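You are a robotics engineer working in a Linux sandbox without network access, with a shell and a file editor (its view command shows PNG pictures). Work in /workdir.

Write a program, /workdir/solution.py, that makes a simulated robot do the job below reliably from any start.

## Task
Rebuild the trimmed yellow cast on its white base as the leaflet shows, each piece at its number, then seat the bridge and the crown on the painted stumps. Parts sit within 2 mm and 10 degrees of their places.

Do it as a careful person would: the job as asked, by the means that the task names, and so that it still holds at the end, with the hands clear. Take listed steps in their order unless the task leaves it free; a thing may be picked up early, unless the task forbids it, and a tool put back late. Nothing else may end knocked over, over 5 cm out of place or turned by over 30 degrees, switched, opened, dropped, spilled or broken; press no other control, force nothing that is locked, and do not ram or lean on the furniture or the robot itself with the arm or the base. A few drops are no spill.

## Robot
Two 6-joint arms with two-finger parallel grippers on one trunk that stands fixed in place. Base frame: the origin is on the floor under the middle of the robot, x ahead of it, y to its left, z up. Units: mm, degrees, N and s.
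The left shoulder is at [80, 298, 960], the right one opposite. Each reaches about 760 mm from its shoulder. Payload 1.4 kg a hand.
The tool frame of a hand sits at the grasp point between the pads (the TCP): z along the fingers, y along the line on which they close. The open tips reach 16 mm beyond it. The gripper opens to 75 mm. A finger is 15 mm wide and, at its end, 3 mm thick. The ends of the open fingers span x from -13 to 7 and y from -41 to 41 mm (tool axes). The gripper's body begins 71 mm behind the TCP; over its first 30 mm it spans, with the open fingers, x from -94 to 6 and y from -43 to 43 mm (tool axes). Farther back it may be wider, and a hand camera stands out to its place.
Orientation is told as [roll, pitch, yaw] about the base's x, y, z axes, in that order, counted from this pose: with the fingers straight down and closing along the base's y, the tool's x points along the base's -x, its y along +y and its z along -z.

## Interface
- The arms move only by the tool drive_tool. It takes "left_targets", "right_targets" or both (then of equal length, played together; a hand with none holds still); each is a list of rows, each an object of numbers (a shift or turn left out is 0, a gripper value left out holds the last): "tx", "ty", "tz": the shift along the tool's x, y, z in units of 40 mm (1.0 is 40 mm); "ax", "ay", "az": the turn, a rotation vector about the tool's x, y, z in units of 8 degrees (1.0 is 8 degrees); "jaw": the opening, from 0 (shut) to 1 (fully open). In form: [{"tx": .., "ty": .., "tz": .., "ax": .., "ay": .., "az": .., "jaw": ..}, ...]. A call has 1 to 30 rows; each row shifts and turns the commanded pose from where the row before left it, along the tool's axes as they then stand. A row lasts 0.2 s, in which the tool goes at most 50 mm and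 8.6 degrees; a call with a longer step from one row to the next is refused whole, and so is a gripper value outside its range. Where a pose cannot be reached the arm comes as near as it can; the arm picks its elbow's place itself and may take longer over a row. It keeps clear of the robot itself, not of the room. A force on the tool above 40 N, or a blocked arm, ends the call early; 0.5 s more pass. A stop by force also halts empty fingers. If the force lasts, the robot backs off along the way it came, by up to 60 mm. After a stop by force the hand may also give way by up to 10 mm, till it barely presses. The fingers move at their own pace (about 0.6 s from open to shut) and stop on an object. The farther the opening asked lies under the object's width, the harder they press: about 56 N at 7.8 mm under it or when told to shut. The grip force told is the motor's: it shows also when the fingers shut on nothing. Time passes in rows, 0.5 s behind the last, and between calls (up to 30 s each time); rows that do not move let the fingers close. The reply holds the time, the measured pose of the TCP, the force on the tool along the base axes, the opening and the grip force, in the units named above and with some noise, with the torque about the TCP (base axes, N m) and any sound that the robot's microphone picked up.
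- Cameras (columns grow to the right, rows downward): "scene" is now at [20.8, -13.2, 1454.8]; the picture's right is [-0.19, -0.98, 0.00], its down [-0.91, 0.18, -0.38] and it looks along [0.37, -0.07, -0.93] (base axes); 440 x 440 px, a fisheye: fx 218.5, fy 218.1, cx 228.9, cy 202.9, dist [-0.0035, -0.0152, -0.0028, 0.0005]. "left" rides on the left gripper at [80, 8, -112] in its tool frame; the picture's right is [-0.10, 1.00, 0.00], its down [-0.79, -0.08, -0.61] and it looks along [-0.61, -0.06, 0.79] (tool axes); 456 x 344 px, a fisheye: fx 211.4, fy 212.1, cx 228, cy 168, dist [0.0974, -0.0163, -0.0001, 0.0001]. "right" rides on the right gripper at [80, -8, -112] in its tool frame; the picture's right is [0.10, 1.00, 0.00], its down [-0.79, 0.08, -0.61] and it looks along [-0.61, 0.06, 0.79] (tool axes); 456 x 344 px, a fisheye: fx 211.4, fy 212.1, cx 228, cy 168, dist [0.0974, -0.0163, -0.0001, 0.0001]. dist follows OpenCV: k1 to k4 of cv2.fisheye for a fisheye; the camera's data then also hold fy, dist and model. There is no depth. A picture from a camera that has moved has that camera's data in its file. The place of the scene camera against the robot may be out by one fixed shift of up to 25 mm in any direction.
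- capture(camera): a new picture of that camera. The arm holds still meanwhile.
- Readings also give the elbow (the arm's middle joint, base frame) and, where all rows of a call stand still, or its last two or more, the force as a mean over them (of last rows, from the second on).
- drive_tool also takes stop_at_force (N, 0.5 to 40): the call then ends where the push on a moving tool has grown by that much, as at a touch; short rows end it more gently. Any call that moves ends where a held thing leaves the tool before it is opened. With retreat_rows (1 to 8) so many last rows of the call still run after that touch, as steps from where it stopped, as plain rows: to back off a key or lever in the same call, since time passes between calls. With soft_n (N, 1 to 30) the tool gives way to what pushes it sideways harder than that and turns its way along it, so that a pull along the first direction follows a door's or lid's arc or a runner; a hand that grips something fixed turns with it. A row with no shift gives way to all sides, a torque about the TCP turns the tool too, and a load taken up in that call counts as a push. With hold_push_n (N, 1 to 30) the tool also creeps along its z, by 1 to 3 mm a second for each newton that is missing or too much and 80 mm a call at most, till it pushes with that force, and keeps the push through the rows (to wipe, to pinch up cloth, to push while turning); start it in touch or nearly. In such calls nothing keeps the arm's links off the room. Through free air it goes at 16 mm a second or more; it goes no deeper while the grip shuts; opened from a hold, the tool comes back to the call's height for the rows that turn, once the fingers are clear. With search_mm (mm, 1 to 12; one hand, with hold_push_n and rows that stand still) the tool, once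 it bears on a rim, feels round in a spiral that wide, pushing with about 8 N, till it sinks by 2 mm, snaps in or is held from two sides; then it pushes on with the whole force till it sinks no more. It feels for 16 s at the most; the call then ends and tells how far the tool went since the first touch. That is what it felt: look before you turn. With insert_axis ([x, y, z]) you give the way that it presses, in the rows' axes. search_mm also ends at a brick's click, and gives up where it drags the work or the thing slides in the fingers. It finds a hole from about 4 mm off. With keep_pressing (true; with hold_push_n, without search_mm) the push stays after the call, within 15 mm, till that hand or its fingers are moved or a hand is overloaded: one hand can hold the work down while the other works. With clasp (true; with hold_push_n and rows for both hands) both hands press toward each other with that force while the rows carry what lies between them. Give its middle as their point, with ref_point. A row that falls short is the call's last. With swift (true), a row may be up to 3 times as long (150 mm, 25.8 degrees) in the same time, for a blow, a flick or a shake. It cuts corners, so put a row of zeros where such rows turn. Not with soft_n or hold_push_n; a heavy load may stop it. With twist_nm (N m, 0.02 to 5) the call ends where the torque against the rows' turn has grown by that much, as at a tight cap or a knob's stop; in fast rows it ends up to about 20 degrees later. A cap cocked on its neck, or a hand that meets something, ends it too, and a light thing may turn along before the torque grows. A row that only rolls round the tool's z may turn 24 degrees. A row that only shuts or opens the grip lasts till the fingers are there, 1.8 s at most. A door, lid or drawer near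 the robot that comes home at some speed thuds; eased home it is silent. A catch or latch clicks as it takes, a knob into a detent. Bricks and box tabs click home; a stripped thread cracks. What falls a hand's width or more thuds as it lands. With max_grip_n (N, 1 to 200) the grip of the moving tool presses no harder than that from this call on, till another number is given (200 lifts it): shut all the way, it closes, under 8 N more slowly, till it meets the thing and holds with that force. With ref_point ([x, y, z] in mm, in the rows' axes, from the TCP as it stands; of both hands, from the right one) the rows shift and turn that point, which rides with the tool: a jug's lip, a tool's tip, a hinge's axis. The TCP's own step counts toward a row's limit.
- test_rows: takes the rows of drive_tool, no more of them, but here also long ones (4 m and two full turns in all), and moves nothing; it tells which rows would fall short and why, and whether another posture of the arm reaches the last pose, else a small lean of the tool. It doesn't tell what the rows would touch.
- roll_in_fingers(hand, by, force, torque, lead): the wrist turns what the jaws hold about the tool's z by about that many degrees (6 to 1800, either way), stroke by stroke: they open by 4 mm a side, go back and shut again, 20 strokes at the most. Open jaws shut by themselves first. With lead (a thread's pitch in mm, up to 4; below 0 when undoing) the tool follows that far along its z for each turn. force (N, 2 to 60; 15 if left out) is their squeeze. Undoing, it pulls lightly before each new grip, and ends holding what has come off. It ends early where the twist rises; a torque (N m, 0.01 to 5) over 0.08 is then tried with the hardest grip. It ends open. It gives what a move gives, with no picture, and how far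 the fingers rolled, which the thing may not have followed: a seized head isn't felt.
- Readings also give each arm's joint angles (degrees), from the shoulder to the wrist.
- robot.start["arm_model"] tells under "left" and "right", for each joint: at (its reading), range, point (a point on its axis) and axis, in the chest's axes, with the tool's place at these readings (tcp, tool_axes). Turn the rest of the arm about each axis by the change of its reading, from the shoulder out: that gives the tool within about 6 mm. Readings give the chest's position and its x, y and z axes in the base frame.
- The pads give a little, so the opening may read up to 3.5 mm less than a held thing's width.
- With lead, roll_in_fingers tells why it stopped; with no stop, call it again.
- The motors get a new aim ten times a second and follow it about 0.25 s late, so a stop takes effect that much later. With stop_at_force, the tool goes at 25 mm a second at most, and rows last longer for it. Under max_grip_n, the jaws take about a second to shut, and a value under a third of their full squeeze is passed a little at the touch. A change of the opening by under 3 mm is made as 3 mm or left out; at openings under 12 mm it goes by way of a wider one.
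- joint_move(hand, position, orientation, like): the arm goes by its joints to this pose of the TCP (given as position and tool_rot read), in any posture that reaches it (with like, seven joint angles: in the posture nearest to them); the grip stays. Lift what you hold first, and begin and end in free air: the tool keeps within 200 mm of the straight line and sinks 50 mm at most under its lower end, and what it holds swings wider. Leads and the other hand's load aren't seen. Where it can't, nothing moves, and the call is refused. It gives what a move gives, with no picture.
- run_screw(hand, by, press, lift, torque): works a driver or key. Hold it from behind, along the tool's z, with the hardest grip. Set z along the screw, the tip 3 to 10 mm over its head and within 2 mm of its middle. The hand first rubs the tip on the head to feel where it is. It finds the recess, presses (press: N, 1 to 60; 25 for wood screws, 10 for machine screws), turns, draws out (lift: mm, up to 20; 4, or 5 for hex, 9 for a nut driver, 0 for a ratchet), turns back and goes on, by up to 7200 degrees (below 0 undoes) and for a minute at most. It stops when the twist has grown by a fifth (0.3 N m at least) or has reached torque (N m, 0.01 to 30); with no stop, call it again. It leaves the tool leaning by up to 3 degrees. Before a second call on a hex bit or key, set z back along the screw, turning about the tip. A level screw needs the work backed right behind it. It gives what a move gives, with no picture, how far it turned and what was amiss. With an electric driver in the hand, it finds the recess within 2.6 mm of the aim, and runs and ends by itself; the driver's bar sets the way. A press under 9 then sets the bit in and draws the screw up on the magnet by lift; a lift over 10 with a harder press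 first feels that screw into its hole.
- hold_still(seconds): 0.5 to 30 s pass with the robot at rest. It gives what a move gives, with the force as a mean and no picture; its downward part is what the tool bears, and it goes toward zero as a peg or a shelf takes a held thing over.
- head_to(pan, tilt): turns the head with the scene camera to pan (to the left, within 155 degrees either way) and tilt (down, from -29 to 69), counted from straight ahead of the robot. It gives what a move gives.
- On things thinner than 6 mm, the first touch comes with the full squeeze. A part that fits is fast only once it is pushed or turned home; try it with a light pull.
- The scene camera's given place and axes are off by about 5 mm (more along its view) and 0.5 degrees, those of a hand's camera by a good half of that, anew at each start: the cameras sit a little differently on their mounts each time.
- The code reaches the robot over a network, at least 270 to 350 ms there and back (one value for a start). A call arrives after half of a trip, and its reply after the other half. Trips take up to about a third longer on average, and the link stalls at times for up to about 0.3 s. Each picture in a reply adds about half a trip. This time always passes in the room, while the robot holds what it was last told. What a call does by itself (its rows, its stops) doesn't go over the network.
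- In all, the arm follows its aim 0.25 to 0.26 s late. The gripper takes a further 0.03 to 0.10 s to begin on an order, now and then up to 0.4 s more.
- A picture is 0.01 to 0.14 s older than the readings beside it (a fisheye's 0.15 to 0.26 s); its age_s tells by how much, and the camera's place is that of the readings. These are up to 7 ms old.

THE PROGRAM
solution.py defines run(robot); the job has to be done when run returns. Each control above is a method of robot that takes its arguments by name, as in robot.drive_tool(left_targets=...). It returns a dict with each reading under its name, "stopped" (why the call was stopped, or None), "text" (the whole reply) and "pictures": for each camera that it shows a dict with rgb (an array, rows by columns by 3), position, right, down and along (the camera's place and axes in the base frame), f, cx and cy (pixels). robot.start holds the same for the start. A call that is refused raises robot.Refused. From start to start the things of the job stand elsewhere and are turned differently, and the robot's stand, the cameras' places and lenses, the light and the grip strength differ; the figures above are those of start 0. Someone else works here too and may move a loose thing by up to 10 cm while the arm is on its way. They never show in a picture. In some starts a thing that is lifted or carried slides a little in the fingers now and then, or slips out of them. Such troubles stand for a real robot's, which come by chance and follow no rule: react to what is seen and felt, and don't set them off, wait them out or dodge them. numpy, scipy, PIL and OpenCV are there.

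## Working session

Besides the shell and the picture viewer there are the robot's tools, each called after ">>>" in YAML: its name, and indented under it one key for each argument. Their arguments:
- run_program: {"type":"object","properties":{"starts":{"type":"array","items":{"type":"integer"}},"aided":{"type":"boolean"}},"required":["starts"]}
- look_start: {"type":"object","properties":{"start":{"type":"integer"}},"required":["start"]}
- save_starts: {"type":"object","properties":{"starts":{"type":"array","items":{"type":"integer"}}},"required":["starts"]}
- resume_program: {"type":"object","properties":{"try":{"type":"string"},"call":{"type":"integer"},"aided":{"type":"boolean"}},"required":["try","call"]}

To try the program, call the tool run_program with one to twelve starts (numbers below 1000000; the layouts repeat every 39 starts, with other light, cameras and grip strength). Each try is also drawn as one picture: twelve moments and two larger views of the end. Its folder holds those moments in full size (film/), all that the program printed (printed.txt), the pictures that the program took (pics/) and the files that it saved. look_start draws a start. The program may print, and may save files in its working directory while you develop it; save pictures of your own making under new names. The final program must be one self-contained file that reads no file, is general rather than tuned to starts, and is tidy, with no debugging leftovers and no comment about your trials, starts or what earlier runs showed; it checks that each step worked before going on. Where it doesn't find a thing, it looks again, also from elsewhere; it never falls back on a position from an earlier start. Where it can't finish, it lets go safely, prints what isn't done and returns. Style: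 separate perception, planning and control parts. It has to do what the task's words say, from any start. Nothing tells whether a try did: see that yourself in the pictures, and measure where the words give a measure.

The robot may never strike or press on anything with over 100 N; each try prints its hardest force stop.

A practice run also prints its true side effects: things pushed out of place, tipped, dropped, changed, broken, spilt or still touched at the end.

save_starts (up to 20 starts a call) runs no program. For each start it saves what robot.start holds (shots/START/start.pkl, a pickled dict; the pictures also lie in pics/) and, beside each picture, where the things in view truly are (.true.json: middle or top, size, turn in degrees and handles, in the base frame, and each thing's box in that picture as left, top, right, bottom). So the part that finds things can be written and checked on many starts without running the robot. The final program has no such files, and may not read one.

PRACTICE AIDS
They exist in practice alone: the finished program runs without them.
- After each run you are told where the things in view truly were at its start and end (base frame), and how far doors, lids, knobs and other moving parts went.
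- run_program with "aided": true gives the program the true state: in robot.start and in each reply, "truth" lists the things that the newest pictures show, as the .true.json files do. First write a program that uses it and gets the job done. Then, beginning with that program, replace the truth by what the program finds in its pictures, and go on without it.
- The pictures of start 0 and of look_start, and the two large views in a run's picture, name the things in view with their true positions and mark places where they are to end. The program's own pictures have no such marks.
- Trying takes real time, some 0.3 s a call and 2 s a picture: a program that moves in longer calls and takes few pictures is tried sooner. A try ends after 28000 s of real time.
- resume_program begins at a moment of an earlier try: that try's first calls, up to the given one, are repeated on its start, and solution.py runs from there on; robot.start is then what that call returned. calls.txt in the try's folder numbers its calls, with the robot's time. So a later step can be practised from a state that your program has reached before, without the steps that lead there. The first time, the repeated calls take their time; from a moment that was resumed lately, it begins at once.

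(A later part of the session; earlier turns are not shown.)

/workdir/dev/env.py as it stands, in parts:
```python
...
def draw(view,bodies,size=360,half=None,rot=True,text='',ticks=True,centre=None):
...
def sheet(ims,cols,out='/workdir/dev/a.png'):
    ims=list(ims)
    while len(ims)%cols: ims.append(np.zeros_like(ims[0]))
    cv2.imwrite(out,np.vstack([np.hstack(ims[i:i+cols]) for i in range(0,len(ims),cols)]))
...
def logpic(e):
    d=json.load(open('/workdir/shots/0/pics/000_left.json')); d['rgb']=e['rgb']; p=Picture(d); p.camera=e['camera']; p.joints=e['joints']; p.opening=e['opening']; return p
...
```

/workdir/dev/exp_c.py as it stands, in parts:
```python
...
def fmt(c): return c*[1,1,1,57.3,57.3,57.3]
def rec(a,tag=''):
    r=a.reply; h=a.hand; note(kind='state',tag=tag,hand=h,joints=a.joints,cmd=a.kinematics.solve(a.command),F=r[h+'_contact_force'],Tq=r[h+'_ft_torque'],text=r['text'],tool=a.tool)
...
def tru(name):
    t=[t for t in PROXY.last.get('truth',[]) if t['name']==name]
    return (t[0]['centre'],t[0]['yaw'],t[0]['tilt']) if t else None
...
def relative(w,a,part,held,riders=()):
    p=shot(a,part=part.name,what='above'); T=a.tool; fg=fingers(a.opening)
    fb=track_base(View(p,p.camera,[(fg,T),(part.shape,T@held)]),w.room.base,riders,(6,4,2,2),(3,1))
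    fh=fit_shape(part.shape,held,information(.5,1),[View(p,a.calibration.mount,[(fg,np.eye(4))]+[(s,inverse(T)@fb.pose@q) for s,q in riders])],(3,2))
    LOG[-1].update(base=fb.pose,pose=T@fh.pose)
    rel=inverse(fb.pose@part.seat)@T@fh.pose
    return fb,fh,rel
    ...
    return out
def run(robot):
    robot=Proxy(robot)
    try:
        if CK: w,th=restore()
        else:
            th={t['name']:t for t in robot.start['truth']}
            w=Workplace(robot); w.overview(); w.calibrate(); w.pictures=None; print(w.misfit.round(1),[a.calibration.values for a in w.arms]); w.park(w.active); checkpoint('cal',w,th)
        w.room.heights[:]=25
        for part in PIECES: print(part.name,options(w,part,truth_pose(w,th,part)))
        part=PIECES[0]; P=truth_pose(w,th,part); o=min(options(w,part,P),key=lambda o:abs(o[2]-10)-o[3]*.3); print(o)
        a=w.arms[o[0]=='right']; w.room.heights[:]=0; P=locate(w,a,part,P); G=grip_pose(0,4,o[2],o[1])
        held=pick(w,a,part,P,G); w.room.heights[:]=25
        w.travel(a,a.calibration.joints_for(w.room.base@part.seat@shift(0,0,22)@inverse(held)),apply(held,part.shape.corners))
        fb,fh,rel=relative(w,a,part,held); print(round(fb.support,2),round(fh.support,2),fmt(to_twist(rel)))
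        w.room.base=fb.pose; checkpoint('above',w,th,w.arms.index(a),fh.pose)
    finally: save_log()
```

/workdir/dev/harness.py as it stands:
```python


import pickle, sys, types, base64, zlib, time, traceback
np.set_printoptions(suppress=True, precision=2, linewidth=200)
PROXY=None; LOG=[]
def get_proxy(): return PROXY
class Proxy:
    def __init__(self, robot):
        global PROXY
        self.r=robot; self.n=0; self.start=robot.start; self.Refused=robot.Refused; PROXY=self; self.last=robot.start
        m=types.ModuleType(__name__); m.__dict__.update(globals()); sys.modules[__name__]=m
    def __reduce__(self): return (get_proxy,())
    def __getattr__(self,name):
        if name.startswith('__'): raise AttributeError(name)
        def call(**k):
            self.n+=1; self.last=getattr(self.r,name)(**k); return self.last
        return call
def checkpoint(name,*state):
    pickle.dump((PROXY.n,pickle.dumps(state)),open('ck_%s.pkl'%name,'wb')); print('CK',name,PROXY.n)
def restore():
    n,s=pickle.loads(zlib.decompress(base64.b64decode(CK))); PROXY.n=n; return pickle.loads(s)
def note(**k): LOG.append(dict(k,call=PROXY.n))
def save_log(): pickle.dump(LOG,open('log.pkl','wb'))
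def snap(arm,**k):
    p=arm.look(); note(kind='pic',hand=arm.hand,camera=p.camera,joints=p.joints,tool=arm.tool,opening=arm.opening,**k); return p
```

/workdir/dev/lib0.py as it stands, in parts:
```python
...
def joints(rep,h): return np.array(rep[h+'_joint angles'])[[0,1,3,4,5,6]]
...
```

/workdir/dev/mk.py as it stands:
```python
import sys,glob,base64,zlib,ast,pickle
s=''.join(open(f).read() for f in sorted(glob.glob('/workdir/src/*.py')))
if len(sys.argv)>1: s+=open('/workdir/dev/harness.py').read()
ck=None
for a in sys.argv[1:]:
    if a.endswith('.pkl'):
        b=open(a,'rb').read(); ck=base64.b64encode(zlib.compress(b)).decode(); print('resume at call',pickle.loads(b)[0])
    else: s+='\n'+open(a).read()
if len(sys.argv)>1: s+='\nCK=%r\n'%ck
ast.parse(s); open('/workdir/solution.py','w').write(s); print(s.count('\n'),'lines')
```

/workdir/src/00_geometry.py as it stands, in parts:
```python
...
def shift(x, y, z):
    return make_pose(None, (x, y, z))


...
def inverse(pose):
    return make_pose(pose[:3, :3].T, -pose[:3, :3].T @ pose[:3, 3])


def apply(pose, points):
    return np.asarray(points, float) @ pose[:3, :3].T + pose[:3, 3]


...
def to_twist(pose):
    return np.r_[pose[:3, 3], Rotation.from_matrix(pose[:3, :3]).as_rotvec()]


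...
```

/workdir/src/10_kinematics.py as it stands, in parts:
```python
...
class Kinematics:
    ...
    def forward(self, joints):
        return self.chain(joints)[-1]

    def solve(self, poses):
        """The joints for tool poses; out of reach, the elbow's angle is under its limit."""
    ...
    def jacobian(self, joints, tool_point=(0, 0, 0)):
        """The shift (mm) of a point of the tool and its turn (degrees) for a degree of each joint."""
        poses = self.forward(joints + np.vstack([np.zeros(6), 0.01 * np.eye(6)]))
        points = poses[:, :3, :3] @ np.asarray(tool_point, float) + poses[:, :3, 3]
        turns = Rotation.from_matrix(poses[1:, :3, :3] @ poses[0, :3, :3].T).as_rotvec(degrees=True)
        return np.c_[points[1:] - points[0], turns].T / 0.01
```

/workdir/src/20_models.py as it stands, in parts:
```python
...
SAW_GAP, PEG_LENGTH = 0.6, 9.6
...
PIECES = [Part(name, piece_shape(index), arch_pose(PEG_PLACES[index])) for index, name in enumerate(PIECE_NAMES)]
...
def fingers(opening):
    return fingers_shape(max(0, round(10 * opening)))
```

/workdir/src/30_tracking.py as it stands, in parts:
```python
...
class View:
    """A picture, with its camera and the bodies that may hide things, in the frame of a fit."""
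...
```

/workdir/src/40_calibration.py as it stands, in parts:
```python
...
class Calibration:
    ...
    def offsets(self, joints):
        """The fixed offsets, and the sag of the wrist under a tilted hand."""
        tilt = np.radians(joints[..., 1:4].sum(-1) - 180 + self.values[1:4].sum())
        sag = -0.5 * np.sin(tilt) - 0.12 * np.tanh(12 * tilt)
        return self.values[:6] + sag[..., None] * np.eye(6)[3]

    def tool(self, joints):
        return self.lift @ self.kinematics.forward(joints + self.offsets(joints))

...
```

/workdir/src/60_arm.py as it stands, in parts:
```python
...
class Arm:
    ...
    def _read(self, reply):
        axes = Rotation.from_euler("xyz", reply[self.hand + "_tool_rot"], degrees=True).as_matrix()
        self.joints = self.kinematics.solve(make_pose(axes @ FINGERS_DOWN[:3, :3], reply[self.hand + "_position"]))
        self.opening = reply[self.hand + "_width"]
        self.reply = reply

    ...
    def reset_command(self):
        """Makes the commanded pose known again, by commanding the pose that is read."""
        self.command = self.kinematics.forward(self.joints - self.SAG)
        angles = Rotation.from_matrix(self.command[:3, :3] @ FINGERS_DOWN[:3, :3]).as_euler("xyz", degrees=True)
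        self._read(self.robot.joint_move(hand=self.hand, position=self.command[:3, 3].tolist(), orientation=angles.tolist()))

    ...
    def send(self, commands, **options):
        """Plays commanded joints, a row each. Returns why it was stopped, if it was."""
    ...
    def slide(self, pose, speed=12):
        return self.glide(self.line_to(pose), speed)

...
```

View /workdir/dev/a.png

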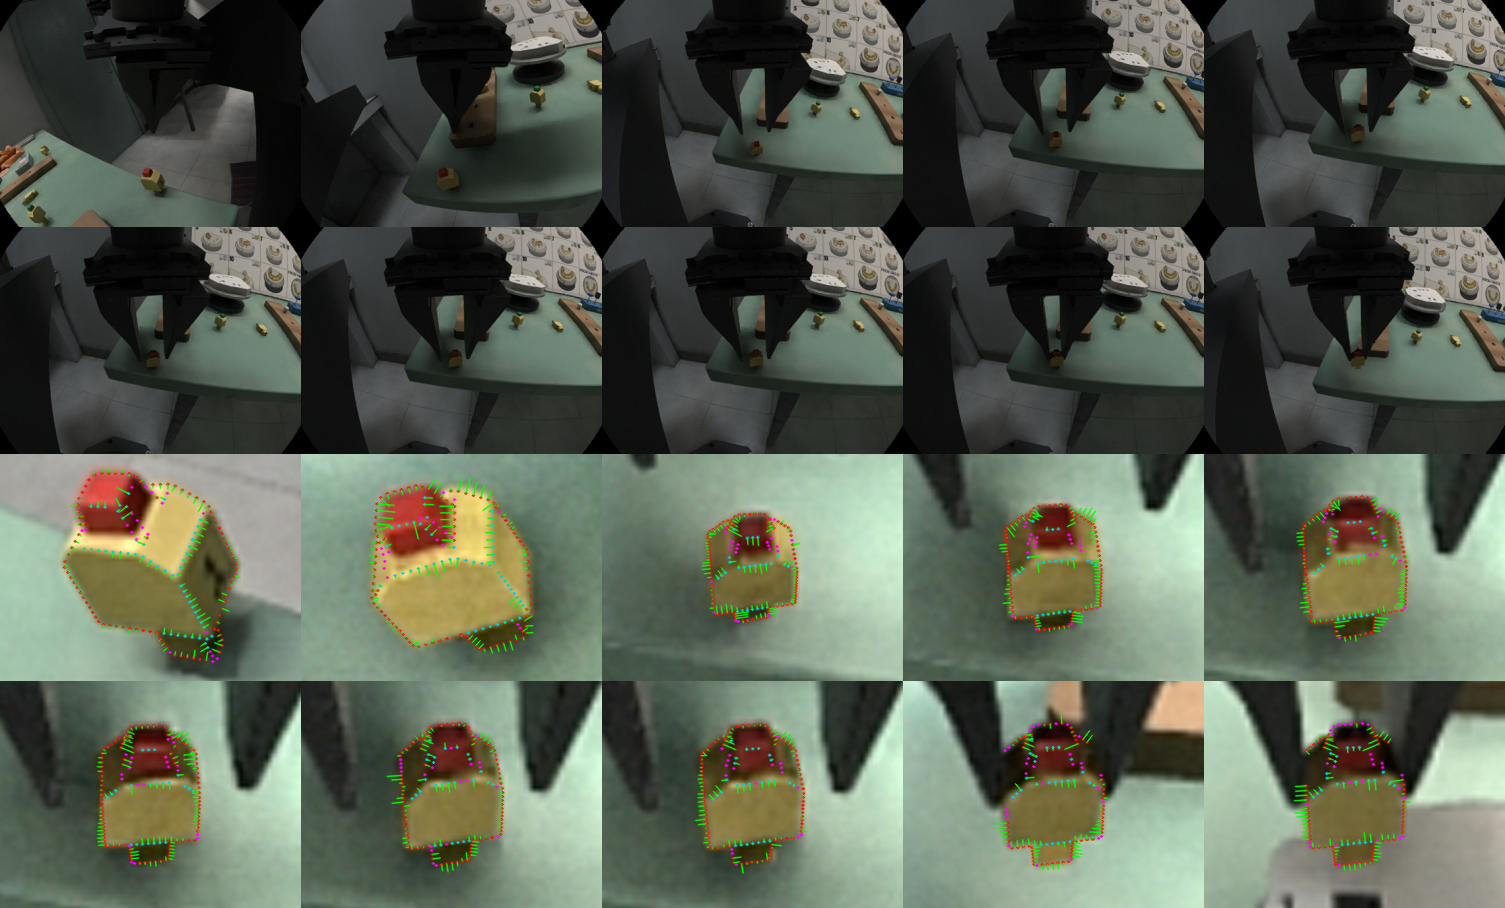

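```bash
cd /workdir; python - <<'E'
s=open('dev/exp_c.py').read()
open('dev/xlib.py','w').write(s[:s.index('def run(robot)')])
E
cat > dev/exp_d.py <<'E'
def run(robot):
    robot=Proxy(robot)
    try:
        w,th,ai,held=restore(); a=w.arms[ai]; part=PIECES[0]; TIP=shift(0,0,-PEG_LENGTH)
        def state(tag):
            nonlocal held
            fb,fh,rel=relative(w,a,part,held); held=fh.pose; w.room.base=fb.pose
            print(tag,'%.2f %.2f'%(fb.support,fh.support),fmt(to_twist(rel@TIP)),'held',fmt(to_twist(held)),tru(part.name)); return rel
        def goto(x,y,z): a.slide(w.room.base@part.seat@shift(x,y,z+PEG_LENGTH)@inverse(held),6)
        for off in ((0,0),(2,0),(0,2),(-2,-2),(1.5,-1.5)):
            goto(*off,8); goto(*off,2.5); state('above')
            axis=a.kinematics.forward(a.joints)[:3,:3]; axis=(a.tool[:3,:3].T@[0,0,-1]).tolist(); t=a.reply['time']
            r=robot.drive_tool(**{a.hand+'_targets':[dict(jaw=0.0)]*3},hold_push_n=10,search_mm=4,insert_axis=axis); a._read(r)
            print('  ',round(r['time']-t,1),r['stopped'],r[a.hand+'_contact_force'],r['text'][:260].replace('\n',' | '))
            state('after'); a.reset_command()
            a.slide(shift(0,0,16)@a.tool,3); print('   F',a.reply[a.hand+'_contact_force']); state('out')
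    finally: save_log()
E
python dev/mk.py dev/xlib.py dev/exp_d.py runs/014_start5/ck_above.pkl
```

```text
resume at call 65
1262 lines
```

>>> resume_program:
  try: "014_start5"
  call: 65
  aided: true

```text
start 5: the program ran to its end; ended at 299 s after 40 calls; force stops 0; side effects: dc piece1 is still touched; picture: runs/015_start5/film.png
truly, at the start (base frame, mm): white cast base middle [467.0, 113.0, 767.0], turned -132.0 degrees; red die middle [252.0, 52.0, 754.0], turned -119.0 degrees; gap piece middle [420.0, 264.0, 751.0], turned 113.0 degrees; blue die middle [467.0, 228.0, 754.0], turned 32.0 degrees; short front piece middle [358.0, 145.0, 760.0], turned -45.0 degrees; long front piece middle [535.0, -156.0, 755.0], turned 154.0 degrees; green die middle [378.0, 60.0, 754.0], turned 174.0 degrees; molar piece middle [447.0, 14.0, 745.0], turned 144.0 degrees; porcelain bridge middle [410.0, 200.0, 766.0], turned -45.0 degrees; wooden die rack middle [357.0, 145.0, 753.0], turned -45.0 degrees; cast leaflet middle [707.0, 167.0, 873.0], turned -44.0 degrees
truly, at the end (base frame, mm): white cast base middle [467.0, 113.0, 767.0], turned -132.0 degrees; red die middle [496.0, 123.0, 822.0], turned 145.0 degrees; gap piece middle [420.0, 264.0, 751.0], turned 113.0 degrees; blue die middle [467.0, 228.0, 754.0], turned 32.0 degrees; short front piece middle [364.0, 148.0, 760.0], turned -44.0 degrees; long front piece middle [535.0, -156.0, 755.0], turned 154.0 degrees; green die middle [378.0, 60.0, 754.0], turned 174.0 degrees; molar piece middle [447.0, 14.0, 745.0], turned 144.0 degrees; porcelain bridge middle [416.0, 203.0, 766.0], turned -44.0 degrees; porcelain crown middle [554.0, 2.0, 766.0], turned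 -45.0 degrees; wooden die rack middle [364.0, 148.0, 753.0], turned -44.0 degrees; wooden die rack middle [527.0, -25.0, 753.0], turned -45.0 degrees; blue polishing lens middle [650.0, -6.0, 764.0], turned -45.0 degrees; cast leaflet middle [707.0, 167.0, 873.0], turned -44.0 degrees; black sanding drum middle [669.0, -25.0, 767.0], turned -45.0 degrees; blue drying rack middle [688.0, -45.0, 749.0], turned -45.0 degrees
 19.8  -178.34   -3.74   17.77] ([494.0, 123.0, 798.0], 147.0, 1)
   F [-0.6, -0.2, 0.8]
out 0.99 0.68 [ 0.96  0.09  4.55 -1.17  0.04  1.55] held [   6.03   -0.78   19.96 -177.77   -4.21   19.05] ([493.0, 124.0, 812.0], 147.0, 1)
above 0.99 0.77 [-0.87  3.39  4.06 -0.27  0.74 -0.46] held [   5.85   -0.78   20.08 -177.77   -4.95   18.53] ([493.0, 121.0, 812.0], 145.0, 0)
   18.9 None [1.2, 0.2, 9.0] time: 237.9 | left_position: [498.3, 112.5, 824.4] | left_tool_rot: [2.6, -16.5, -36.7] | left_contact_force: [1.2, 0.2, 9.0] | left_mean force: [-1.22, 0.42, 8.17] | left_ft_torque: [0.04, 0.05, 0.0] | left_width: 13.0 | left_grip_force: 25.1 | left_joint angles: [23.9, 45.8
after 0.99 0.61 [-5.62  2.39  0.11 -1.17  2.89 -1.  ] held [   5.98   -0.72   20.13 -177.54   -4.95   20.13] ([496.0, 119.0, 808.0], 145.0, 2)
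   F [-0.5, -0.1, -0.6]
out 0.99 0.68 [-4.97  1.88 14.2  -1.11  1.94 -1.33] held [   5.94   -0.75   19.95 -177.33   -5.7    20.6 ] ([496.0, 119.0, 822.0], 145.0, 2)
above 0.99 0.62 [-1.78 -0.73  3.69 -0.21  0.88  0.43] held [   6.08   -0.69   19.88 -177.59   -4.92   19.57] ([496.0, 123.0, 811.0], 147.0, 1)
   18.9 None [-2.3, 0.7, 7.0] time: 265.8 | left_position: [503.0, 115.6, 824.0] | left_tool_rot: [3.1, -17.7, -35.7] | left_contact_force: [-2.3, 0.7, 7.0] | left_mean force: [-1.3, 0.49, 8.04] | left_ft_torque: [-0.02, 0.01, -0.03] | left_width: 13.0 | left_grip_force: 25.5 | left_joint angles: [23.4, 4
after 0.98 0.70 [-8.09 -2.21  0.2  -1.62  3.41  0.06] held [   5.97   -0.73   19.96 -177.42   -5.2    21.2 ] ([501.0, 121.0, 808.0], 147.0, 3)
   F [0.0, -0.7, 0.3]
out 0.99 0.68 [-7.35 -2.65 14.49 -1.51  3.41  0.47] held [   5.94   -0.7    19.95 -177.37   -4.78   20.84] ([501.0, 121.0, 822.0], 147.0, 3)
above 0.99 0.69 [ 1.67  0.47  4.62 -0.24 -0.99 -0.39] held [   5.98   -0.79   20.12 -177.16   -4.97   22.  ] ([493.0, 124.0, 813.0], 146.0, 2)
   18.9 None [0.2, -0.2, 8.9] time: 293.6 | left_position: [499.5, 117.0, 824.2] | left_tool_rot: [3.1, -16.9, -36.8] | left_contact_force: [0.2, -0.2, 8.9] | left_mean force: [-1.33, 0.55, 8.12] | left_ft_torque: [0.02, 0.06, 0.02] | left_width: 13.0 | left_grip_force: 25.0 | left_joint angles: [23.5, 45
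after 0.99 0.67 [-4.27 -0.77 -0.06 -1.89  2.3  -0.81] held [   5.81   -0.75   20.19 -177.45   -4.95   21.5 ] ([497.0, 122.0, 808.0], 145.0, 2)
   F [0.5, -0.1, -0.9]
out 0.99 0.68 [-2.44 -0.44 13.96 -1.63  1.13 -0.85] held [   5.84   -0.76   20.02 -177.26   -4.69   22.82] ([496.0, 123.0, 822.0], 145.0, 2)
```

```bash
cd /workdir; head -12 runs/015_start5/printed.txt | cut -c1-400; python - <<'E'
import re
print(open('/workdir/runs/015_start5/printed.txt').read().count('after'))
E
```

```text
above 0.98 0.67 [ 2.2  -4.7   3.62  0.36  0.19  0.19] held [   5.96   -0.71   20.71 -178.28   -4.09   16.81] ([495.0, 129.0, 811.0], 146.0, 2)
   18.7 None [-1.6, 0.4, 8.3] time: 181.8 | left_position: [502.2, 121.2, 824.6] | left_tool_rot: [2.0, -14.6, -36.8] | left_contact_force: [-1.6, 0.4, 8.3] | left_mean force: [-1.03, 0.41, 8.12] | left_ft_torque: [0.0, 0.02, 0.0] | left_width: 13.0 | left_grip_force: 24.9 | left_joint angles: [22.7, 47.6
after 0.98 0.65 [-2.72 -5.88  0.56 -0.4   2.19 -0.58] held [   6.13   -0.73   20.5  -177.6    -4.27   18.35] ([500.0, 127.0, 808.0], 145.0, 1)
   F [2.1, -1.4, -0.2]
out 0.99 0.75 [-2.86 -6.11 14.56 -0.36  1.67 -1.77] held [   6.06   -0.7    20.44 -177.6    -5.87   18.03] ([500.0, 127.0, 822.0], 145.0, 1)
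above 0.98 0.73 [ 1.57  0.43  2.72 -0.25  1.48  0.86] held [   6.01   -0.76   20.32 -177.77   -4.78   16.4 ] ([493.0, 124.0, 810.0], 147.0, 2)
   19.5 None [-1.7, 1.0, 7.3] time: 210.2 | left_position: [496.8, 116.4, 814.1] | left_tool_rot: [2.7, -13.7, -34.6] | left_contact_force: [-1.7, 1.0, 7.3] | left_mean force: [-1.61, 0.91, 7.94] | left_ft_torque: [-0.02, 0.11, -0.05] | left_width: 13.0 | left_grip_force: 25.2 | left_joint angles: [23.8, 
after 0.93 0.60 [-0.72 -0.47 -9.5  -1.75  1.53  1.92] held [   5.75   -0.6    19.8  -178.34   -3.74   17.77] ([494.0, 123.0, 798.0], 147.0, 1)
   F [-0.6, -0.2, 0.8]
out 0.99 0.68 [ 0.96  0.09  4.55 -1.17  0.04  1.55] held [   6.03   -0.78   19.96 -177.77   -4.21   19.05] ([493.0, 124.0, 812.0], 147.0, 1)
above 0.99 0.77 [-0.87  3.39  4.06 -0.27  0.74 -0.46] held [   5.85   -0.78   20.08 -177.77   -4.95   18.53] ([493.0, 121.0, 812.0], 145.0, 0)
   18.9 None [1.2, 0.2, 9.0] time: 237.9 | left_position: [498.3, 112.5, 824.4] | left_tool_rot: [2.6, -16.5, -36.7] | left_contact_force: [1.2, 0.2, 9.0] | left_mean force: [-1.22, 0.42, 8.17] | left_ft_torque: [0.04, 0.05, 0.0] | left_width: 13.0 | left_grip_force: 25.1 | left_joint angles: [23.9, 45.8
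5
```

```bash
cd /workdir; cat > dev/t.py <<'E'
exec(open('/workdir/dev/env.py').read())
L=[e for e in pickle.load(open('runs/014_start5/log.pkl','rb'))[-1:]+pickle.load(open('runs/015_start5/log.pkl','rb')) if e['kind']=='pic']
S0=L[0]['base']@PIECES[0].seat
for e in L:
    print(e['joints'],'base',to_twist(inverse(S0)@e['base']@PIECES[0].seat)*[1,1,1,57,57,57],'tip',apply(inverse(S0)@e['pose'],[0,0,-9.6]))
k=Kinematics('left'); J=k.jacobian(L[1]['joints'],(0,0,29)); print(S0[:3,:3].T@J[:3])
ims=[draw(View(logpic(e),e['camera'],[(fingers(e['opening']),e['tool'])]),[(PIECES[0].shape,e['pose'])],301,half=42,text=str(i)) for i,e in enumerate(L[:10])]
sheet(ims,5)
E
python dev/t.py; cat dev/exp_rep.py | head -60
```

```text
[ 22.69  49.19  65.59  53.65  87.76 -13.3 ] base [ 0.  0. -0. -0.  0. -0.] tip [ 0.52 -0.5  13.94]
[ 22.36  49.65  67.29  51.43  88.08 -13.06] base [-0.44  1.12 -0.59  0.2  -0.18 -0.21] tip [ 1.72 -3.6   3.02]
[ 22.51  47.54  72.18  45.57  88.47 -13.61] base [-0.08  0.51 -1.48  0.23 -0.34 -0.24] tip [-2.83 -5.36 -0.96]
[ 22.9   46.76  69.98  48.7   88.61 -13.53] base [-0.98  3.31 -0.1  -0.01  0.2  -0.35] tip [-3.83 -2.78 14.48]
[ 23.32  48.24  70.14  48.9   89.16 -11.13] base [-0.35  1.95 -0.5   0.36 -0.37 -0.26] tip [1.2  2.36 2.23]
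[ 23.99  48.55  72.96  44.61  90.14 -10.44] base [-1.13  4.66 -1.75  0.26 -0.35 -0.35] tip [ -1.79   4.23 -11.25]
[ 23.82  47.26  71.46  47.51  90.21 -10.59] base [-1.14  2.87  0.24  0.02  0.18 -0.28] tip [-0.16  2.96  4.79]
[ 23.7   47.39  71.21  47.64  88.74 -11.94] base [-0.86  2.19  0.5   0.2   0.07 -0.26] tip [-1.71  5.57  4.57]
[ 24.11  45.76  75.63  41.96  88.91 -12.3 ] base [-1.38  4.29 -0.98  0.26 -0.38 -0.43] tip [-6.98  6.71 -0.9 ]
[ 23.92  44.85  73.73  45.01  89.19 -12.25] base [-0.85  2.68 -0.19  0.09 -0.04 -0.29] tip [-5.81  4.57 14.01]
[ 23.16  47.57  71.2   47.09  88.66 -11.47] base [-0.62  2.17 -0.2   0.33 -0.35 -0.15] tip [-2.43  1.42  3.48]
[ 23.63  45.16  76.92  39.94  89.38 -11.56] base [-0.78  3.4  -1.24  0.13 -0.39 -0.31] tip [-8.88  1.23 -1.1 ]
[ 23.58  44.19  74.99  43.01  89.56 -11.55] base [-1.07  2.87 -0.24  0.02 -0.35 -0.37] tip [-8.53  0.26 14.2 ]
[ 23.35  46.65  72.5   46.73  88.81 -12.25] base [-0.92  2.17  0.2   0.22 -0.13 -0.28] tip [0.74 2.62 4.82]
[ 23.72  45.06  77.    40.77  89.27 -12.7 ] base [-0.93  2.97 -1.12  0.36 -0.28 -0.5 ] tip [-5.21  2.24 -1.21]
[ 23.71  43.91  75.48  43.68  89.41 -12.7 ] base [-1.    2.48 -0.13  0.11 -0.22 -0.25] tip [-3.5   2.03 13.81]
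[[-1.78  2.71  5.63  4.66  0.72  0.02]
 [ 8.17  0.57  1.19  0.98 -3.34  0.77]
 [ 0.   -8.02 -4.51 -0.22  0.06 -0.01]]
import pickle
def rowof(a,b,jaw=None):
    t=to_twist(inverse(a)@b); r=dict(zip(('tx','ty','tz','ax','ay','az'),map(float,np.r_[t[:3]/40,np.degrees(t[3:])/8])))
    if jaw is not None: r['jaw']=jaw
    return r
def rd(rep,h): return make_pose(Rotation.from_euler('xyz',rep[h+'_tool_rot'],degrees=True).as_matrix()@FINGERS_DOWN[:3,:3],rep[h+'_position'])
def run(robot):
    H=('left','right');K={h:Kinematics(h) for h in H};log=[];cmd={};q0={}
    def play(qs,tag):
        kw={}
        for h in H:
            rows=[]
            for q in qs[h]:
                T=K[h].forward(q); rows.append(rowof(cmd[h],T,0.)); cmd[h]=T
            kw[h+'_targets']=rows
        rep=robot.drive_tool(**kw)
        q={h:K[h].solve(rd(rep,h)) for h in H}
        log.append(dict(tag=tag,qc={h:np.array(qs[h][-1]) for h in H},q=q,t=rep['time'],rep={k:v for k,v in rep.items() if k.startswith(('left','right'))}))
        return q
    rng=np.random.default_rng(0)
    band=np.array([.3,.9,.75,.55,.45,.45])
    for pi,(pos,rot) in enumerate([((430,260,900),(0,-15,0)),((400,180,900),(0,-45,-20))]):
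        for h in H:
            s=1 if h=='left' else -1
            p=[pos[0]-(0 if h=='left' else -40),pos[1]*s,pos[2]];r=[rot[0],rot[1],rot[2]*s]
            rep=robot.joint_move(hand=h,position=p,orientation=r)
            print(rep['text'][:600])
            cmd[h]=shift(*p)@turn('z',r[2])@turn('y',r[1])@FINGERS_DOWN; q0[h]=K[h].solve(cmd[h]); print(q0[h].round(1))
        play({h:[q0[h]]*3 for h in H},('start',pi))
        for sg in (1,-1):
          u=sg*np.array([1,1,-1,1,1,1])
          for n in (1,2,4):
            for k in range(8):
                qs={}
                for h in H:
                    q=q0[h]+rng.uniform(-.4,.4,6); a=q-u*(band*2+1.0)
                    qs[h]=[a]*3+[a+(q-a)*(i+1)/n for i in range(n)]+[q]
                play(qs,('kick',pi,sg,n,k))
        for j in (0,3,4):
          for amp in (0.6,1.2):
            for k in range(8):
                qs={}
                for h in H:
                    q=q0[h].copy(); q[j]+=rng.uniform(-.4,.4); a=q.copy(); a[j]-=2*band[j]+amp
                    qs[h]=[a]*2+[q]*2
                play(qs,('one',pi,j,amp,k))
    pickle.dump(dict(log=log),open('log.pkl','wb'))
```

View /workdir/dev/a.png

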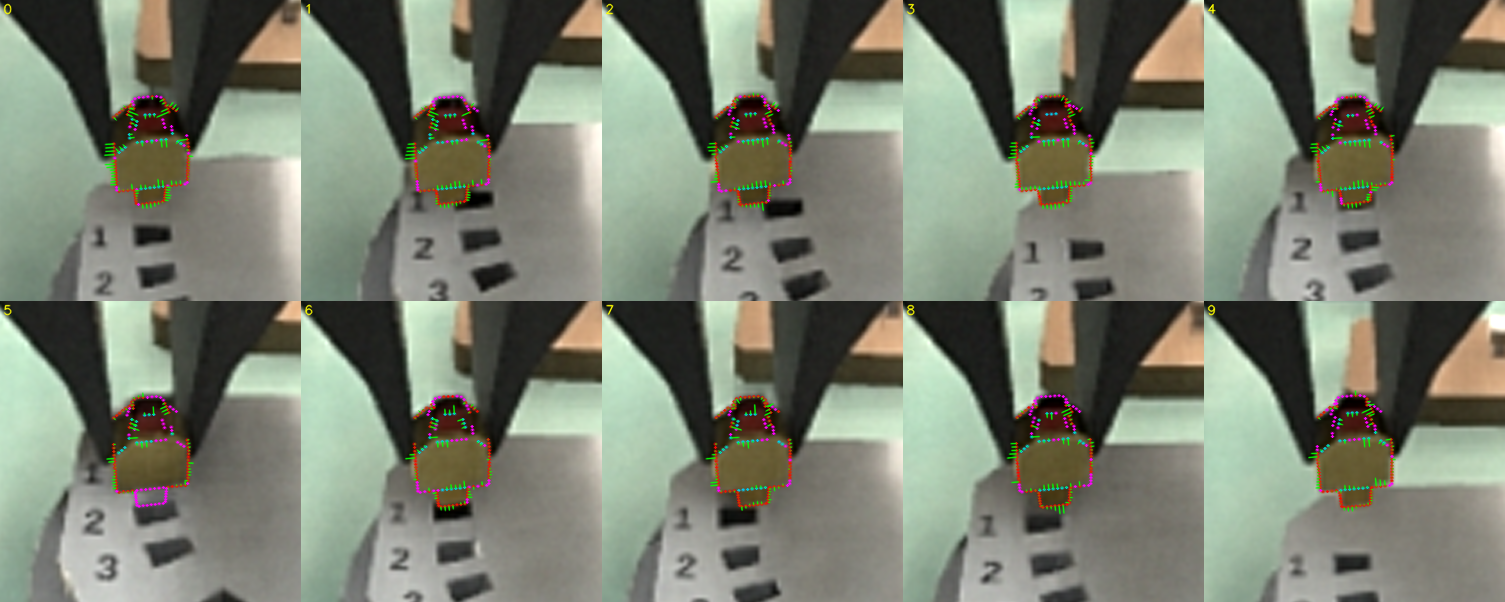

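```bash
cd /workdir; cat > dev/t.py <<'E'
exec(open('/workdir/dev/env.py').read())
for d in ('009_start1','009_start16','010_start3','010_start7'):
    L=pickle.load(open(f'runs/{d}/log.pkl','rb'))['log']
    for h in('left','right'):
        k=Kinematics(h); X=[];Y=[]
        for e in L:
            if 'rep' not in e or 'qc' not in e: continue
            q=e['q'][h]; J=k.jacobian(q); J=np.vstack([J[:3]*57.296/1000,J[3:]]); r=e['rep']
            F=r.get(h+'_mean force') or r[h+'_contact_force']
            X.append(e['qc'][h]-q); Y.append(J.T@np.r_[F,r[h+'_ft_torque']])
        if not X: print(L[0].keys()); continue
        X=np.array(X);Y=np.array(Y); c=[np.polyfit(np.radians(X[:,j]),Y[:,j],1) for j in range(6)]
        print(d,h,len(X),'K',np.array([a[0] for a in c]),'off',np.array([a[1] for a in c]),'res',np.array([np.std(Y[:,j]-np.polyval(c[j],np.radians(X[:,j]))) for j in range(6)]))
E
python dev/t.py
```

```text
Traceback (most recent call last):
  File "/workdir/dev/t.py", line 8, in <module>
    q=e['q'][h]; J=k.jacobian(q); J=np.vstack([J[:3]*57.296/1000,J[3:]]); r=e['rep']
      ~^^^^^
KeyError: 'q'
```

```bash
cd /workdir; python - <<'E'
import pickle
for d in ('008_start2','009_start1','010_start3'):
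    L=pickle.load(open(f'runs/{d}/log.pkl','rb'))['log']; print(d,len(L),L[3].keys())
E
sed -i "s/('009_start1','009_start16','010_start3','010_start7')/('010_start3','010_start7')/" dev/t.py; python dev/t.py
```

```text
010_start3 left 194 K [-12.39  10.23 -33.65  20.36   0.18  -2.67] off [ 0.    0.05 -0.03 -0.06  0.   -0.  ] res [0.18 0.19 0.31 0.22 0.09 0.03]
010_start3 right 194 K [-10.18   9.24 -35.98  22.28   2.58  -4.06] off [-0.01  0.06 -0.1  -0.1   0.01 -0.  ] res [0.22 0.2  0.31 0.23 0.09 0.03]
010_start7 left 194 K [ -7.59  10.09 -32.    17.86   1.5   -2.82] off [-0.02  0.02 -0.06 -0.07  0.01 -0.  ] res [0.21 0.18 0.28 0.21 0.1  0.04]
010_start7 right 194 K [-16.05   7.16 -31.71  17.62   2.11  -3.54] off [-0.04  0.08 -0.08 -0.06  0.02 -0.  ] res [0.21 0.18 0.32 0.24 0.09 0.03]Traceback (most recent call last):
  File "<stdin>", line 3, in <module>
FileNotFoundError: [Errno 2] No such file or directory: 'runs/008_start2/log.pkl'
```

```bash
cd /workdir; cat > dev/exp_e.py <<'E'
K=np.array([80,80,80,10,10,10.])
def load(a,F,pt):
    J=a.kinematics.jacobian(a.joints+a.calibration.offsets(a.joints),pt)[:3]*57.296/1000
    return np.degrees(J.T@np.array(F,float)/K)
def best_step(a,d,pt):
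    J=a.kinematics.jacobian(a.joints+a.calibration.offsets(a.joints),pt); best=(np.inf,)
    for mv in itertools.product((False,True),repeat=4):
        mv=np.r_[False,mv,False]; s=np.zeros(6)
        if not mv[1]: continue
        Jm=J[:3,mv]; s[mv]=np.linalg.solve(Jm.T@Jm+.05*np.eye(mv.sum()),Jm.T@d)
        r=(d-J[:3]@s)*[1,1,3]; small=np.maximum(a.LEAST_STEP-np.abs(s),0)*mv*[1,0,1,1,1,1]
        cost=r@r+((J[:2]*a.SCATTER*mv*[1,0,1,1,1,1])**2).sum()*.5+((J[:2]*small)**2).sum()
        if cost<best[0]: best=(cost,s)
    return best[1],J
def run(robot):
    robot=Proxy(robot); rng=np.random.default_rng(0)
    try:
        w,th,ai,held=restore(); a=w.arms[ai]; part=PIECES[0]; TIP=shift(0,0,-PEG_LENGTH); pt=(held@TIP)[:3,3]; a.PLAY=np.zeros(6)
        def state():
            fb,fh,rel=relative(w,a,part,held); w.room.base=fb.pose; return (rel@TIP)[:3,3]
        def goto(x,y,z): a.slide(w.room.base@part.seat@shift(x,y,z+PEG_LENGTH)@inverse(held),6)
        for trial in range(10):
            goto(*rng.uniform(-2,2,2),4); e=state(); line='%s'%e.round(1)
            for it in range(7):
                R=(w.room.base@part.seat)[:3,:3]; s,J=best_step(a,-R@e,pt); q=a.joints+s-a.SAG; up=np.zeros(6); up[1]=1/J[2,1]
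                lead=np.sign(s)*a.LAG; lead[1]=0; upl=np.sign(up)*a.LAG
                rows=[]
                if e[2]<1.5: rows+=[a.joints-a.SAG+up*1.5+upl]*2; hi=q+up*1.5+upl
                else: hi=q.copy(); hi[1]=a.joints[1]
                rows+=[hi+lead]*2+[hi]+[q-upl-up*1.5]*2+[q-upl+load(a,(0,0,-f),pt) for f in (1.5,3,3,3)]
                j0=a.joints; a.send(rows); rec(a,'peck'); LOG[-1].update(want=s,got=a.joints-j0); e=state(); line+=' %s'%e.round(1)
                if e[2]<-2: break
            print(line)
            if e[2]<-2 and trial in(3,4):
                for F in [(0,0,-5),(0,0,-10),(0,0,-18),(2,0,-12),(-2,0,-12),(0,2,-12),(0,-2,-12),(0,0,-8)]:
                    q=a.joints-a.SAG; a.send([q+load(a,F,pt)]*6); rec(a,'push'); LOG[-1]['mean']=a.reply.get(a.hand+'_mean force'); print('   ',F,LOG[-1]['mean'],a.reply[a.hand+'_ft_torque'],a.joints-q)
            a.send([a.joints-a.SAG]*2); a.slide(shift(0,0,8-e[2])@a.tool,3); state()
    finally: save_log()
E
python dev/mk.py dev/xlib.py dev/exp_e.py runs/014_start5/ck_above.pkl
```

```text
resume at call 65
1283 lines
```

>>> resume_program:
  try: "014_start5"
  call: 65

```text
start 5: the program ran to its end; ended at 428 s after 166 calls; force stops 0; side effects: dc piece1 is still touched; picture: runs/016_start5/film.png
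truly, at the start (base frame, mm): white cast base middle [467.0, 113.0, 767.0], turned -132.0 degrees; red die middle [252.0, 52.0, 754.0], turned -119.0 degrees; gap piece middle [420.0, 264.0, 751.0], turned 113.0 degrees; blue die middle [467.0, 228.0, 754.0], turned 32.0 degrees; short front piece middle [358.0, 145.0, 760.0], turned -45.0 degrees; long front piece middle [535.0, -156.0, 755.0], turned 154.0 degrees; green die middle [378.0, 60.0, 754.0], turned 174.0 degrees; molar piece middle [447.0, 14.0, 745.0], turned 144.0 degrees; porcelain bridge middle [410.0, 200.0, 766.0], turned -45.0 degrees; wooden die rack middle [357.0, 145.0, 753.0], turned -45.0 degrees; cast leaflet middle [707.0, 167.0, 873.0], turned -44.0 degrees
truly, at the end (base frame, mm): white cast base middle [467.0, 113.0, 767.0], turned -132.0 degrees; red die middle [494.0, 128.0, 815.0], turned 147.0 degrees; gap piece middle [420.0, 264.0, 751.0], turned 113.0 degrees; blue die middle [467.0, 228.0, 754.0], turned 32.0 degrees; short front piece middle [364.0, 148.0, 760.0], turned -44.0 degrees; long front piece middle [535.0, -156.0, 755.0], turned 154.0 degrees; green die middle [378.0, 60.0, 754.0], turned 174.0 degrees; molar piece middle [447.0, 14.0, 745.0], turned 144.0 degrees; porcelain bridge middle [416.0, 203.0, 766.0], turned -44.0 degrees; wooden die rack middle [364.0, 148.0, 753.0], turned -44.0 degrees; wooden die rack middle [527.0, -25.0, 753.0], turned -45.0 degrees; cast leaflet middle [707.0, 167.0, 873.0], turned -44.0 degrees; blue polishing lens middle [650.0, -6.0, 764.0], turned -45.0 degrees; blue drying rack middle [688.0, -45.0, 749.0], turned -45.0 degrees; bur stand middle [603.0, -130.0, 751.0], turned -45.0 degrees
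[ 2.7 -3.7  5.1] [ 1.8 -1.4  0.7] [-0.4 -1.  -2.3]
[-0.3 -6.   5.6] [ 1.7 -0.2  0.8] [-0.2 -0.8 -1.9] [-0.9 -0.9 -4. ]
[ 5.  -1.4  2.3] [ 1.5 -0.2  0.5] [ 1.6 -1.2  0.6] [ 1.6 -1.3  0.5] [ 1.6 -1.   0.5] [-0.9 -0.8 -2.9]
[ 4.1 -3.   1.9] [ 1.4 -0.4  0.1] [-1.1  0.1 -3. ]
    (0, 0, -5) [0.45, -0.55, 0.8] [0.01, 0.0, 0.01] [-0.07  0.53  0.27 -0.57  0.04 -0.04]
    (0, 0, -10) [0.43, -0.74, 7.51] [0.04, -0.01, -0.03] [-0.02  0.14  0.95 -1.01 -0.03 -0.01]
    (0, 0, -18) [1.44, -1.14, 17.06] [0.08, 0.0, -0.06] [ 0.05  0.3   0.24 -0.26 -0.07  0.04]
    (2, 0, -12) [-3.29, 0.19, 10.88] [0.05, 0.01, -0.01] [-0.03 -0.03  0.14 -0.2   0.26  0.08]
    (-2, 0, -12) [2.93, -1.29, 11.95] [0.07, -0.02, -0.02] [ 0.03  0.05  0.25  0.15 -0.34  0.02]
    (0, 2, -12) [-1.21, -2.25, 10.58] [0.02, -0.05, 0.01] [-0.09  0.19 -0.03 -0.08  0.37 -0.08]
    (0, -2, -12) [0.69, 0.32, 12.11] [0.13, -0.02, 0.01] [ 0.29 -0.02  0.2  -0.31 -0.54  0.2 ]
    (0, 0, -8) [-0.38, -0.16, 7.73] [0.02, 0.0, -0.03] [-0.23  0.12  0.03  0.07  0.21 -0.03]
[ 1.1 -3.1  5.6] [2.4 0.6 0. ] [1.7 0.5 0.1] [ 1.6 -1.1  0.2] [ 1.   0.6 -0.3] [ 1.5 -1.1 -0. ] [ 1.2 -0.1 -0.2] [ 1.1 -0.6 -0.3]
[ 4.2 -5.4  4. ] [ 1.  -0.  -0.4] [ 2.8 -0.4 -0.5] [ 3.   1.1 -0.1] [ 1.4 -0.2 -0.4] [ 1.9 -1.1 -0.2] [ 1.6 -0.6 -0.4] [ 1.8 -0.8 -0.4]
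[ 4.1 -4.8  2.5] [ 1.8 -0.5 -0.4] [ 1.3  0.7 -0.3] [ 1.2  0.8 -0.2] [ 1.6 -0.4 -0.5] [ 2.  -0.6 -0.4] [ 1.8 -1.5 -0.1] [ 1.5 -1.  -0.5]
[ 3.5 -4.8  2.6] [ 1.2 -0.2 -0.4] [ 1.2 -1.4 -0.2] [ 2.3 -1.3 -0.2] [ 1.6 -1.1 -0.3] [ 1.2 -1.2 -0.3] [ 2.3 -1.  -0.4] [ 1.7 -1.  -0.6]
[ 3.6 -3.4  2.6] [ 1.1  0.5 -0.3] [ 2.2 -0.5 -0.5] [ 2.  -1.5 -0.5] [ 1.1 -1.1 -0.4] [ 2.6  0.5 -0.4] [ 1.7 -0.8 -0.5] [ 1.  -1.2 -0.7]
[ 0.7 -3.   3. ] [ 1.1  0.9 -0.5] [ 1.   0.1 -0.7] [ 3.1 -0.1 -0.3] [ 1.1 -1.  -0.6] [ 2.9  0.6 -0.3] [ 1.8 -1.1 -0.6] [ 1.6 -1.5 -0.2]
```

```bash
cd /workdir; cat > dev/t.py <<'E'
exec(open('/workdir/dev/env.py').read())
L=pickle.load(open('runs/014_start5/log.pkl','rb'))
for e in L:
    if e['kind']=='state': print(e['cmd']-e['joints'],e['text'])
    else: print(e['what'],e['joints'])
L=[e for e in pickle.load(open('runs/016_start5/log.pkl','rb')) if e['kind']=='state' and e['tag']=='peck']
for e in L[:30]: print(e['want'],e['got']-e['want'],e['F'])
E
python dev/t.py
```

```text
locate [ 63.84  16.39 145.34 -21.39  88.68 -32.95]
locate [ 43.68  43.99  96.39  66.06 105.1  107.77]
approach [ 49.92  20.87 121.83  39.98  98.46 111.1 ]
approach [ 50.15  24.08 122.24  36.75  98.82 111.67]
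approach [ 50.18  26.11 122.86  34.72  99.13 111.91]
approach [ 50.52  26.12 122.83  34.69  99.13 113.31]
approach [ 50.95  26.15 122.79  34.31 100.23 110.42]
approach [ 50.73  26.09 122.84  34.3   99.89 110.4 ]
closed [ 50.63  26.13 122.77  34.34  99.82 110.38]
[ 0.18 -0.2   0.22 -0.32 -0.14 -0.03] time: 152.6
left_position: [252.0, 48.9, 803.5]
left_tool_rot: [-0.3, -10.5, 59.7]
left_contact_force: [0.1, 0.6, -0.6]
left_ft_torque: [0.02, 0.0, 0.01]
left_width: 13.0
left_grip_force: 25.0
left_joint angles: [50.5, 21.6, 0.0, 120.6, 41.2, 100.0, 110.4]
left_elbow: [135.0, 209.9, 1204.9]
right_position: [215.4, -340.1, 1010.3]
right_tool_rot: [-0.3, -0.3, 0.1]
right_contact_force: [-0.2, 0.2, -1.0]
right_ft_torque: [-0.01, 0.01, 0.01]
right_width: 0.0
right_grip_force: 39.5
right_joint angles: [-11.1, -14.8, 0.0, 110.5, 84.0, 90.2, -11.2]
right_elbow: [12.9, -291.0, 1215.1]
left joints allow a turn about the tool's z of: [180.0, 0.0]
chest position: [0.1, -0.2, 960.0]
chest axes: [[1.0, 0.0, 0.0], [0.0, 1.0, 0.0], [0.0, 0.0, 1.0]]
head pan, tilt: [0.1, 58.0]
held [ 50.23  21.6  120.49  41.26  99.86 110.38]
above [ 22.69  49.19  65.59  53.65  87.76 -13.3 ]
[ 0.    0.64  0.   -0.73 -1.23  0.  ] [-0.25  0.1   0.04  0.21  0.09 -0.05] [-1.8, 0.0, 2.8]
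[ 0.    0.09  0.   -0.35 -0.51  0.  ] [-0.23  0.28  0.02 -0.15 -0.17  0.11] [0.0, 0.0, 1.4]
[ 0.    0.7   0.    0.   -1.67  0.  ] [-0.25  0.05  0.13  0.13  0.04  0.  ] [0.9, -0.3, 3.9]
[ 0.    0.1   0.   -0.38 -0.18  0.  ] [-0.24  0.16  0.13 -0.18 -0.16  0.13] [-1.0, 0.7, -0.1]
[ 0.   -0.24  0.    0.23 -0.22  0.  ] [-0.16  0.44  0.09 -0.49 -0.06  0.05] [-0.2, 0.3, 0.0]
[ 0.    0.28  0.   -1.1  -0.76  0.  ] [-0.13  0.13  0.12  0.09  0.18  0.12] [0.0, 0.4, 3.8]
[ 0.    0.06  0.   -0.33  0.    0.  ] [-0.12 -0.05  0.11  0.1   0.06  0.07] [-2.2, 0.9, 4.0]
[ 0.    0.08  0.   -0.31 -0.47  0.  ] [-0.19 -0.13  0.18  0.09  0.09  0.07] [-1.2, 0.4, 3.8]
[ 0.    0.06  0.   -0.3  -0.47  0.  ] [-0.18 -0.02 -0.05  0.33  0.12 -0.02] [-1.2, 0.5, 3.2]
[ 0.    0.07  0.   -0.3  -0.39  0.  ] [-0.16  0.37  0.14 -0.36  0.02  0.1 ] [0.0, 0.1, 0.5]
[ 0.    0.24  0.   -0.82 -1.14  0.  ] [-0.21  0.16  0.08  0.17  0.07  0.09] [-1.7, 0.5, 2.4]
[ 0.    0.01  0.   -0.26 -0.21  0.  ] [-0.18  0.25  0.37 -0.61  0.01  0.17] [0.3, -1.0, 1.0]
[ 0.    0.71  0.   -0.47 -0.95  0.  ] [-0.25 -0.07  0.51  0.07 -0.01  0.06] [-1.2, -0.5, 2.6]
[ 0.  -0.   0.  -0.5  0.   0. ] [-0.16  0.09  0.01  0.2  -0.03  0.15] [1.0, -1.0, 4.2]
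[ 0.    0.01  0.   -0.37  0.    0.  ] [-0.15  0.2  -0.22  0.42  0.06  0.28] [-2.3, 0.3, 2.4]
[ 0.    0.02  0.   -0.28 -0.43  0.  ] [-0.14 -0.04  0.17  0.11  0.07  0.18] [-2.2, 0.2, 2.4]
[ 0.   -0.04  0.   -0.21  0.    0.  ] [-0.2   0.02  0.13  0.09 -0.01  0.08] [-1.8, 0.4, 2.5]
[ 0.   -0.    0.   -0.25 -0.41  0.  ] [-0.14 -0.05  0.22 -0.    0.01  0.1 ] [-0.4, 0.3, 4.8]
[ 0.   -0.02  0.   -0.21  0.    0.  ] [-0.14 -0.03  0.17  0.03 -0.    0.22] [-1.1, 0.5, 2.3]
[ 0.    0.5   0.   -0.85 -1.81  0.  ] [-0.27  0.05  0.25  0.1  -0.02 -0.  ] [-0.2, -0.1, 3.0]
[ 0.   -0.08  0.    0.    0.    0.  ] [-0.17 -0.06  0.29  0.16  0.06  0.18] [0.4, 0.5, 4.3]
[ 0.   -0.06  0.   -0.51 -0.31  0.  ] [-0.11  0.15 -0.03  0.6  -0.08  0.17] [-2.0, 0.5, 2.3]
[ 0.   -0.02  0.   -0.65  0.    0.  ] [-0.11 -0.03  0.13  0.15  0.1   0.11] [0.3, -0.8, 4.5]
[ 0.   -0.06  0.   -0.23  0.    0.  ] [-0.15 -0.08  0.36 -0.   -0.02  0.03] [-1.8, 0.4, 2.4]
[ 0.   -0.02  0.   -0.31 -0.45  0.  ] [-0.15 -0.09  0.32  0.    0.04  0.14] [-3.1, 0.4, 2.1]
[ 0.   -0.05  0.   -0.26 -0.3   0.  ] [-0.15 -0.05  0.25  0.08  0.18  0.08] [-1.7, 0.9, 2.2]
[ 0.    0.31  0.   -0.76 -1.66  0.  ] [-0.21  0.14  0.13  0.15  0.11  0.07] [1.2, -0.9, 4.2]
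[ 0.   -0.04  0.   -0.31 -0.28  0.  ] [-0.11  0.08  0.06  0.1   0.06  0.24] [1.0, -0.5, 4.3]
[ 0.   -0.04  0.   -0.27  0.    0.  ] [-0.11  0.14 -0.09  0.32  0.04  0.2 ] [1.4, -0.9, 5.2]
[ 0.   -0.03  0.   -0.27  0.    0.  ] [-0.18 -0.05  0.25  0.09  0.05  0.03] [1.0, -1.1, 4.1]
```

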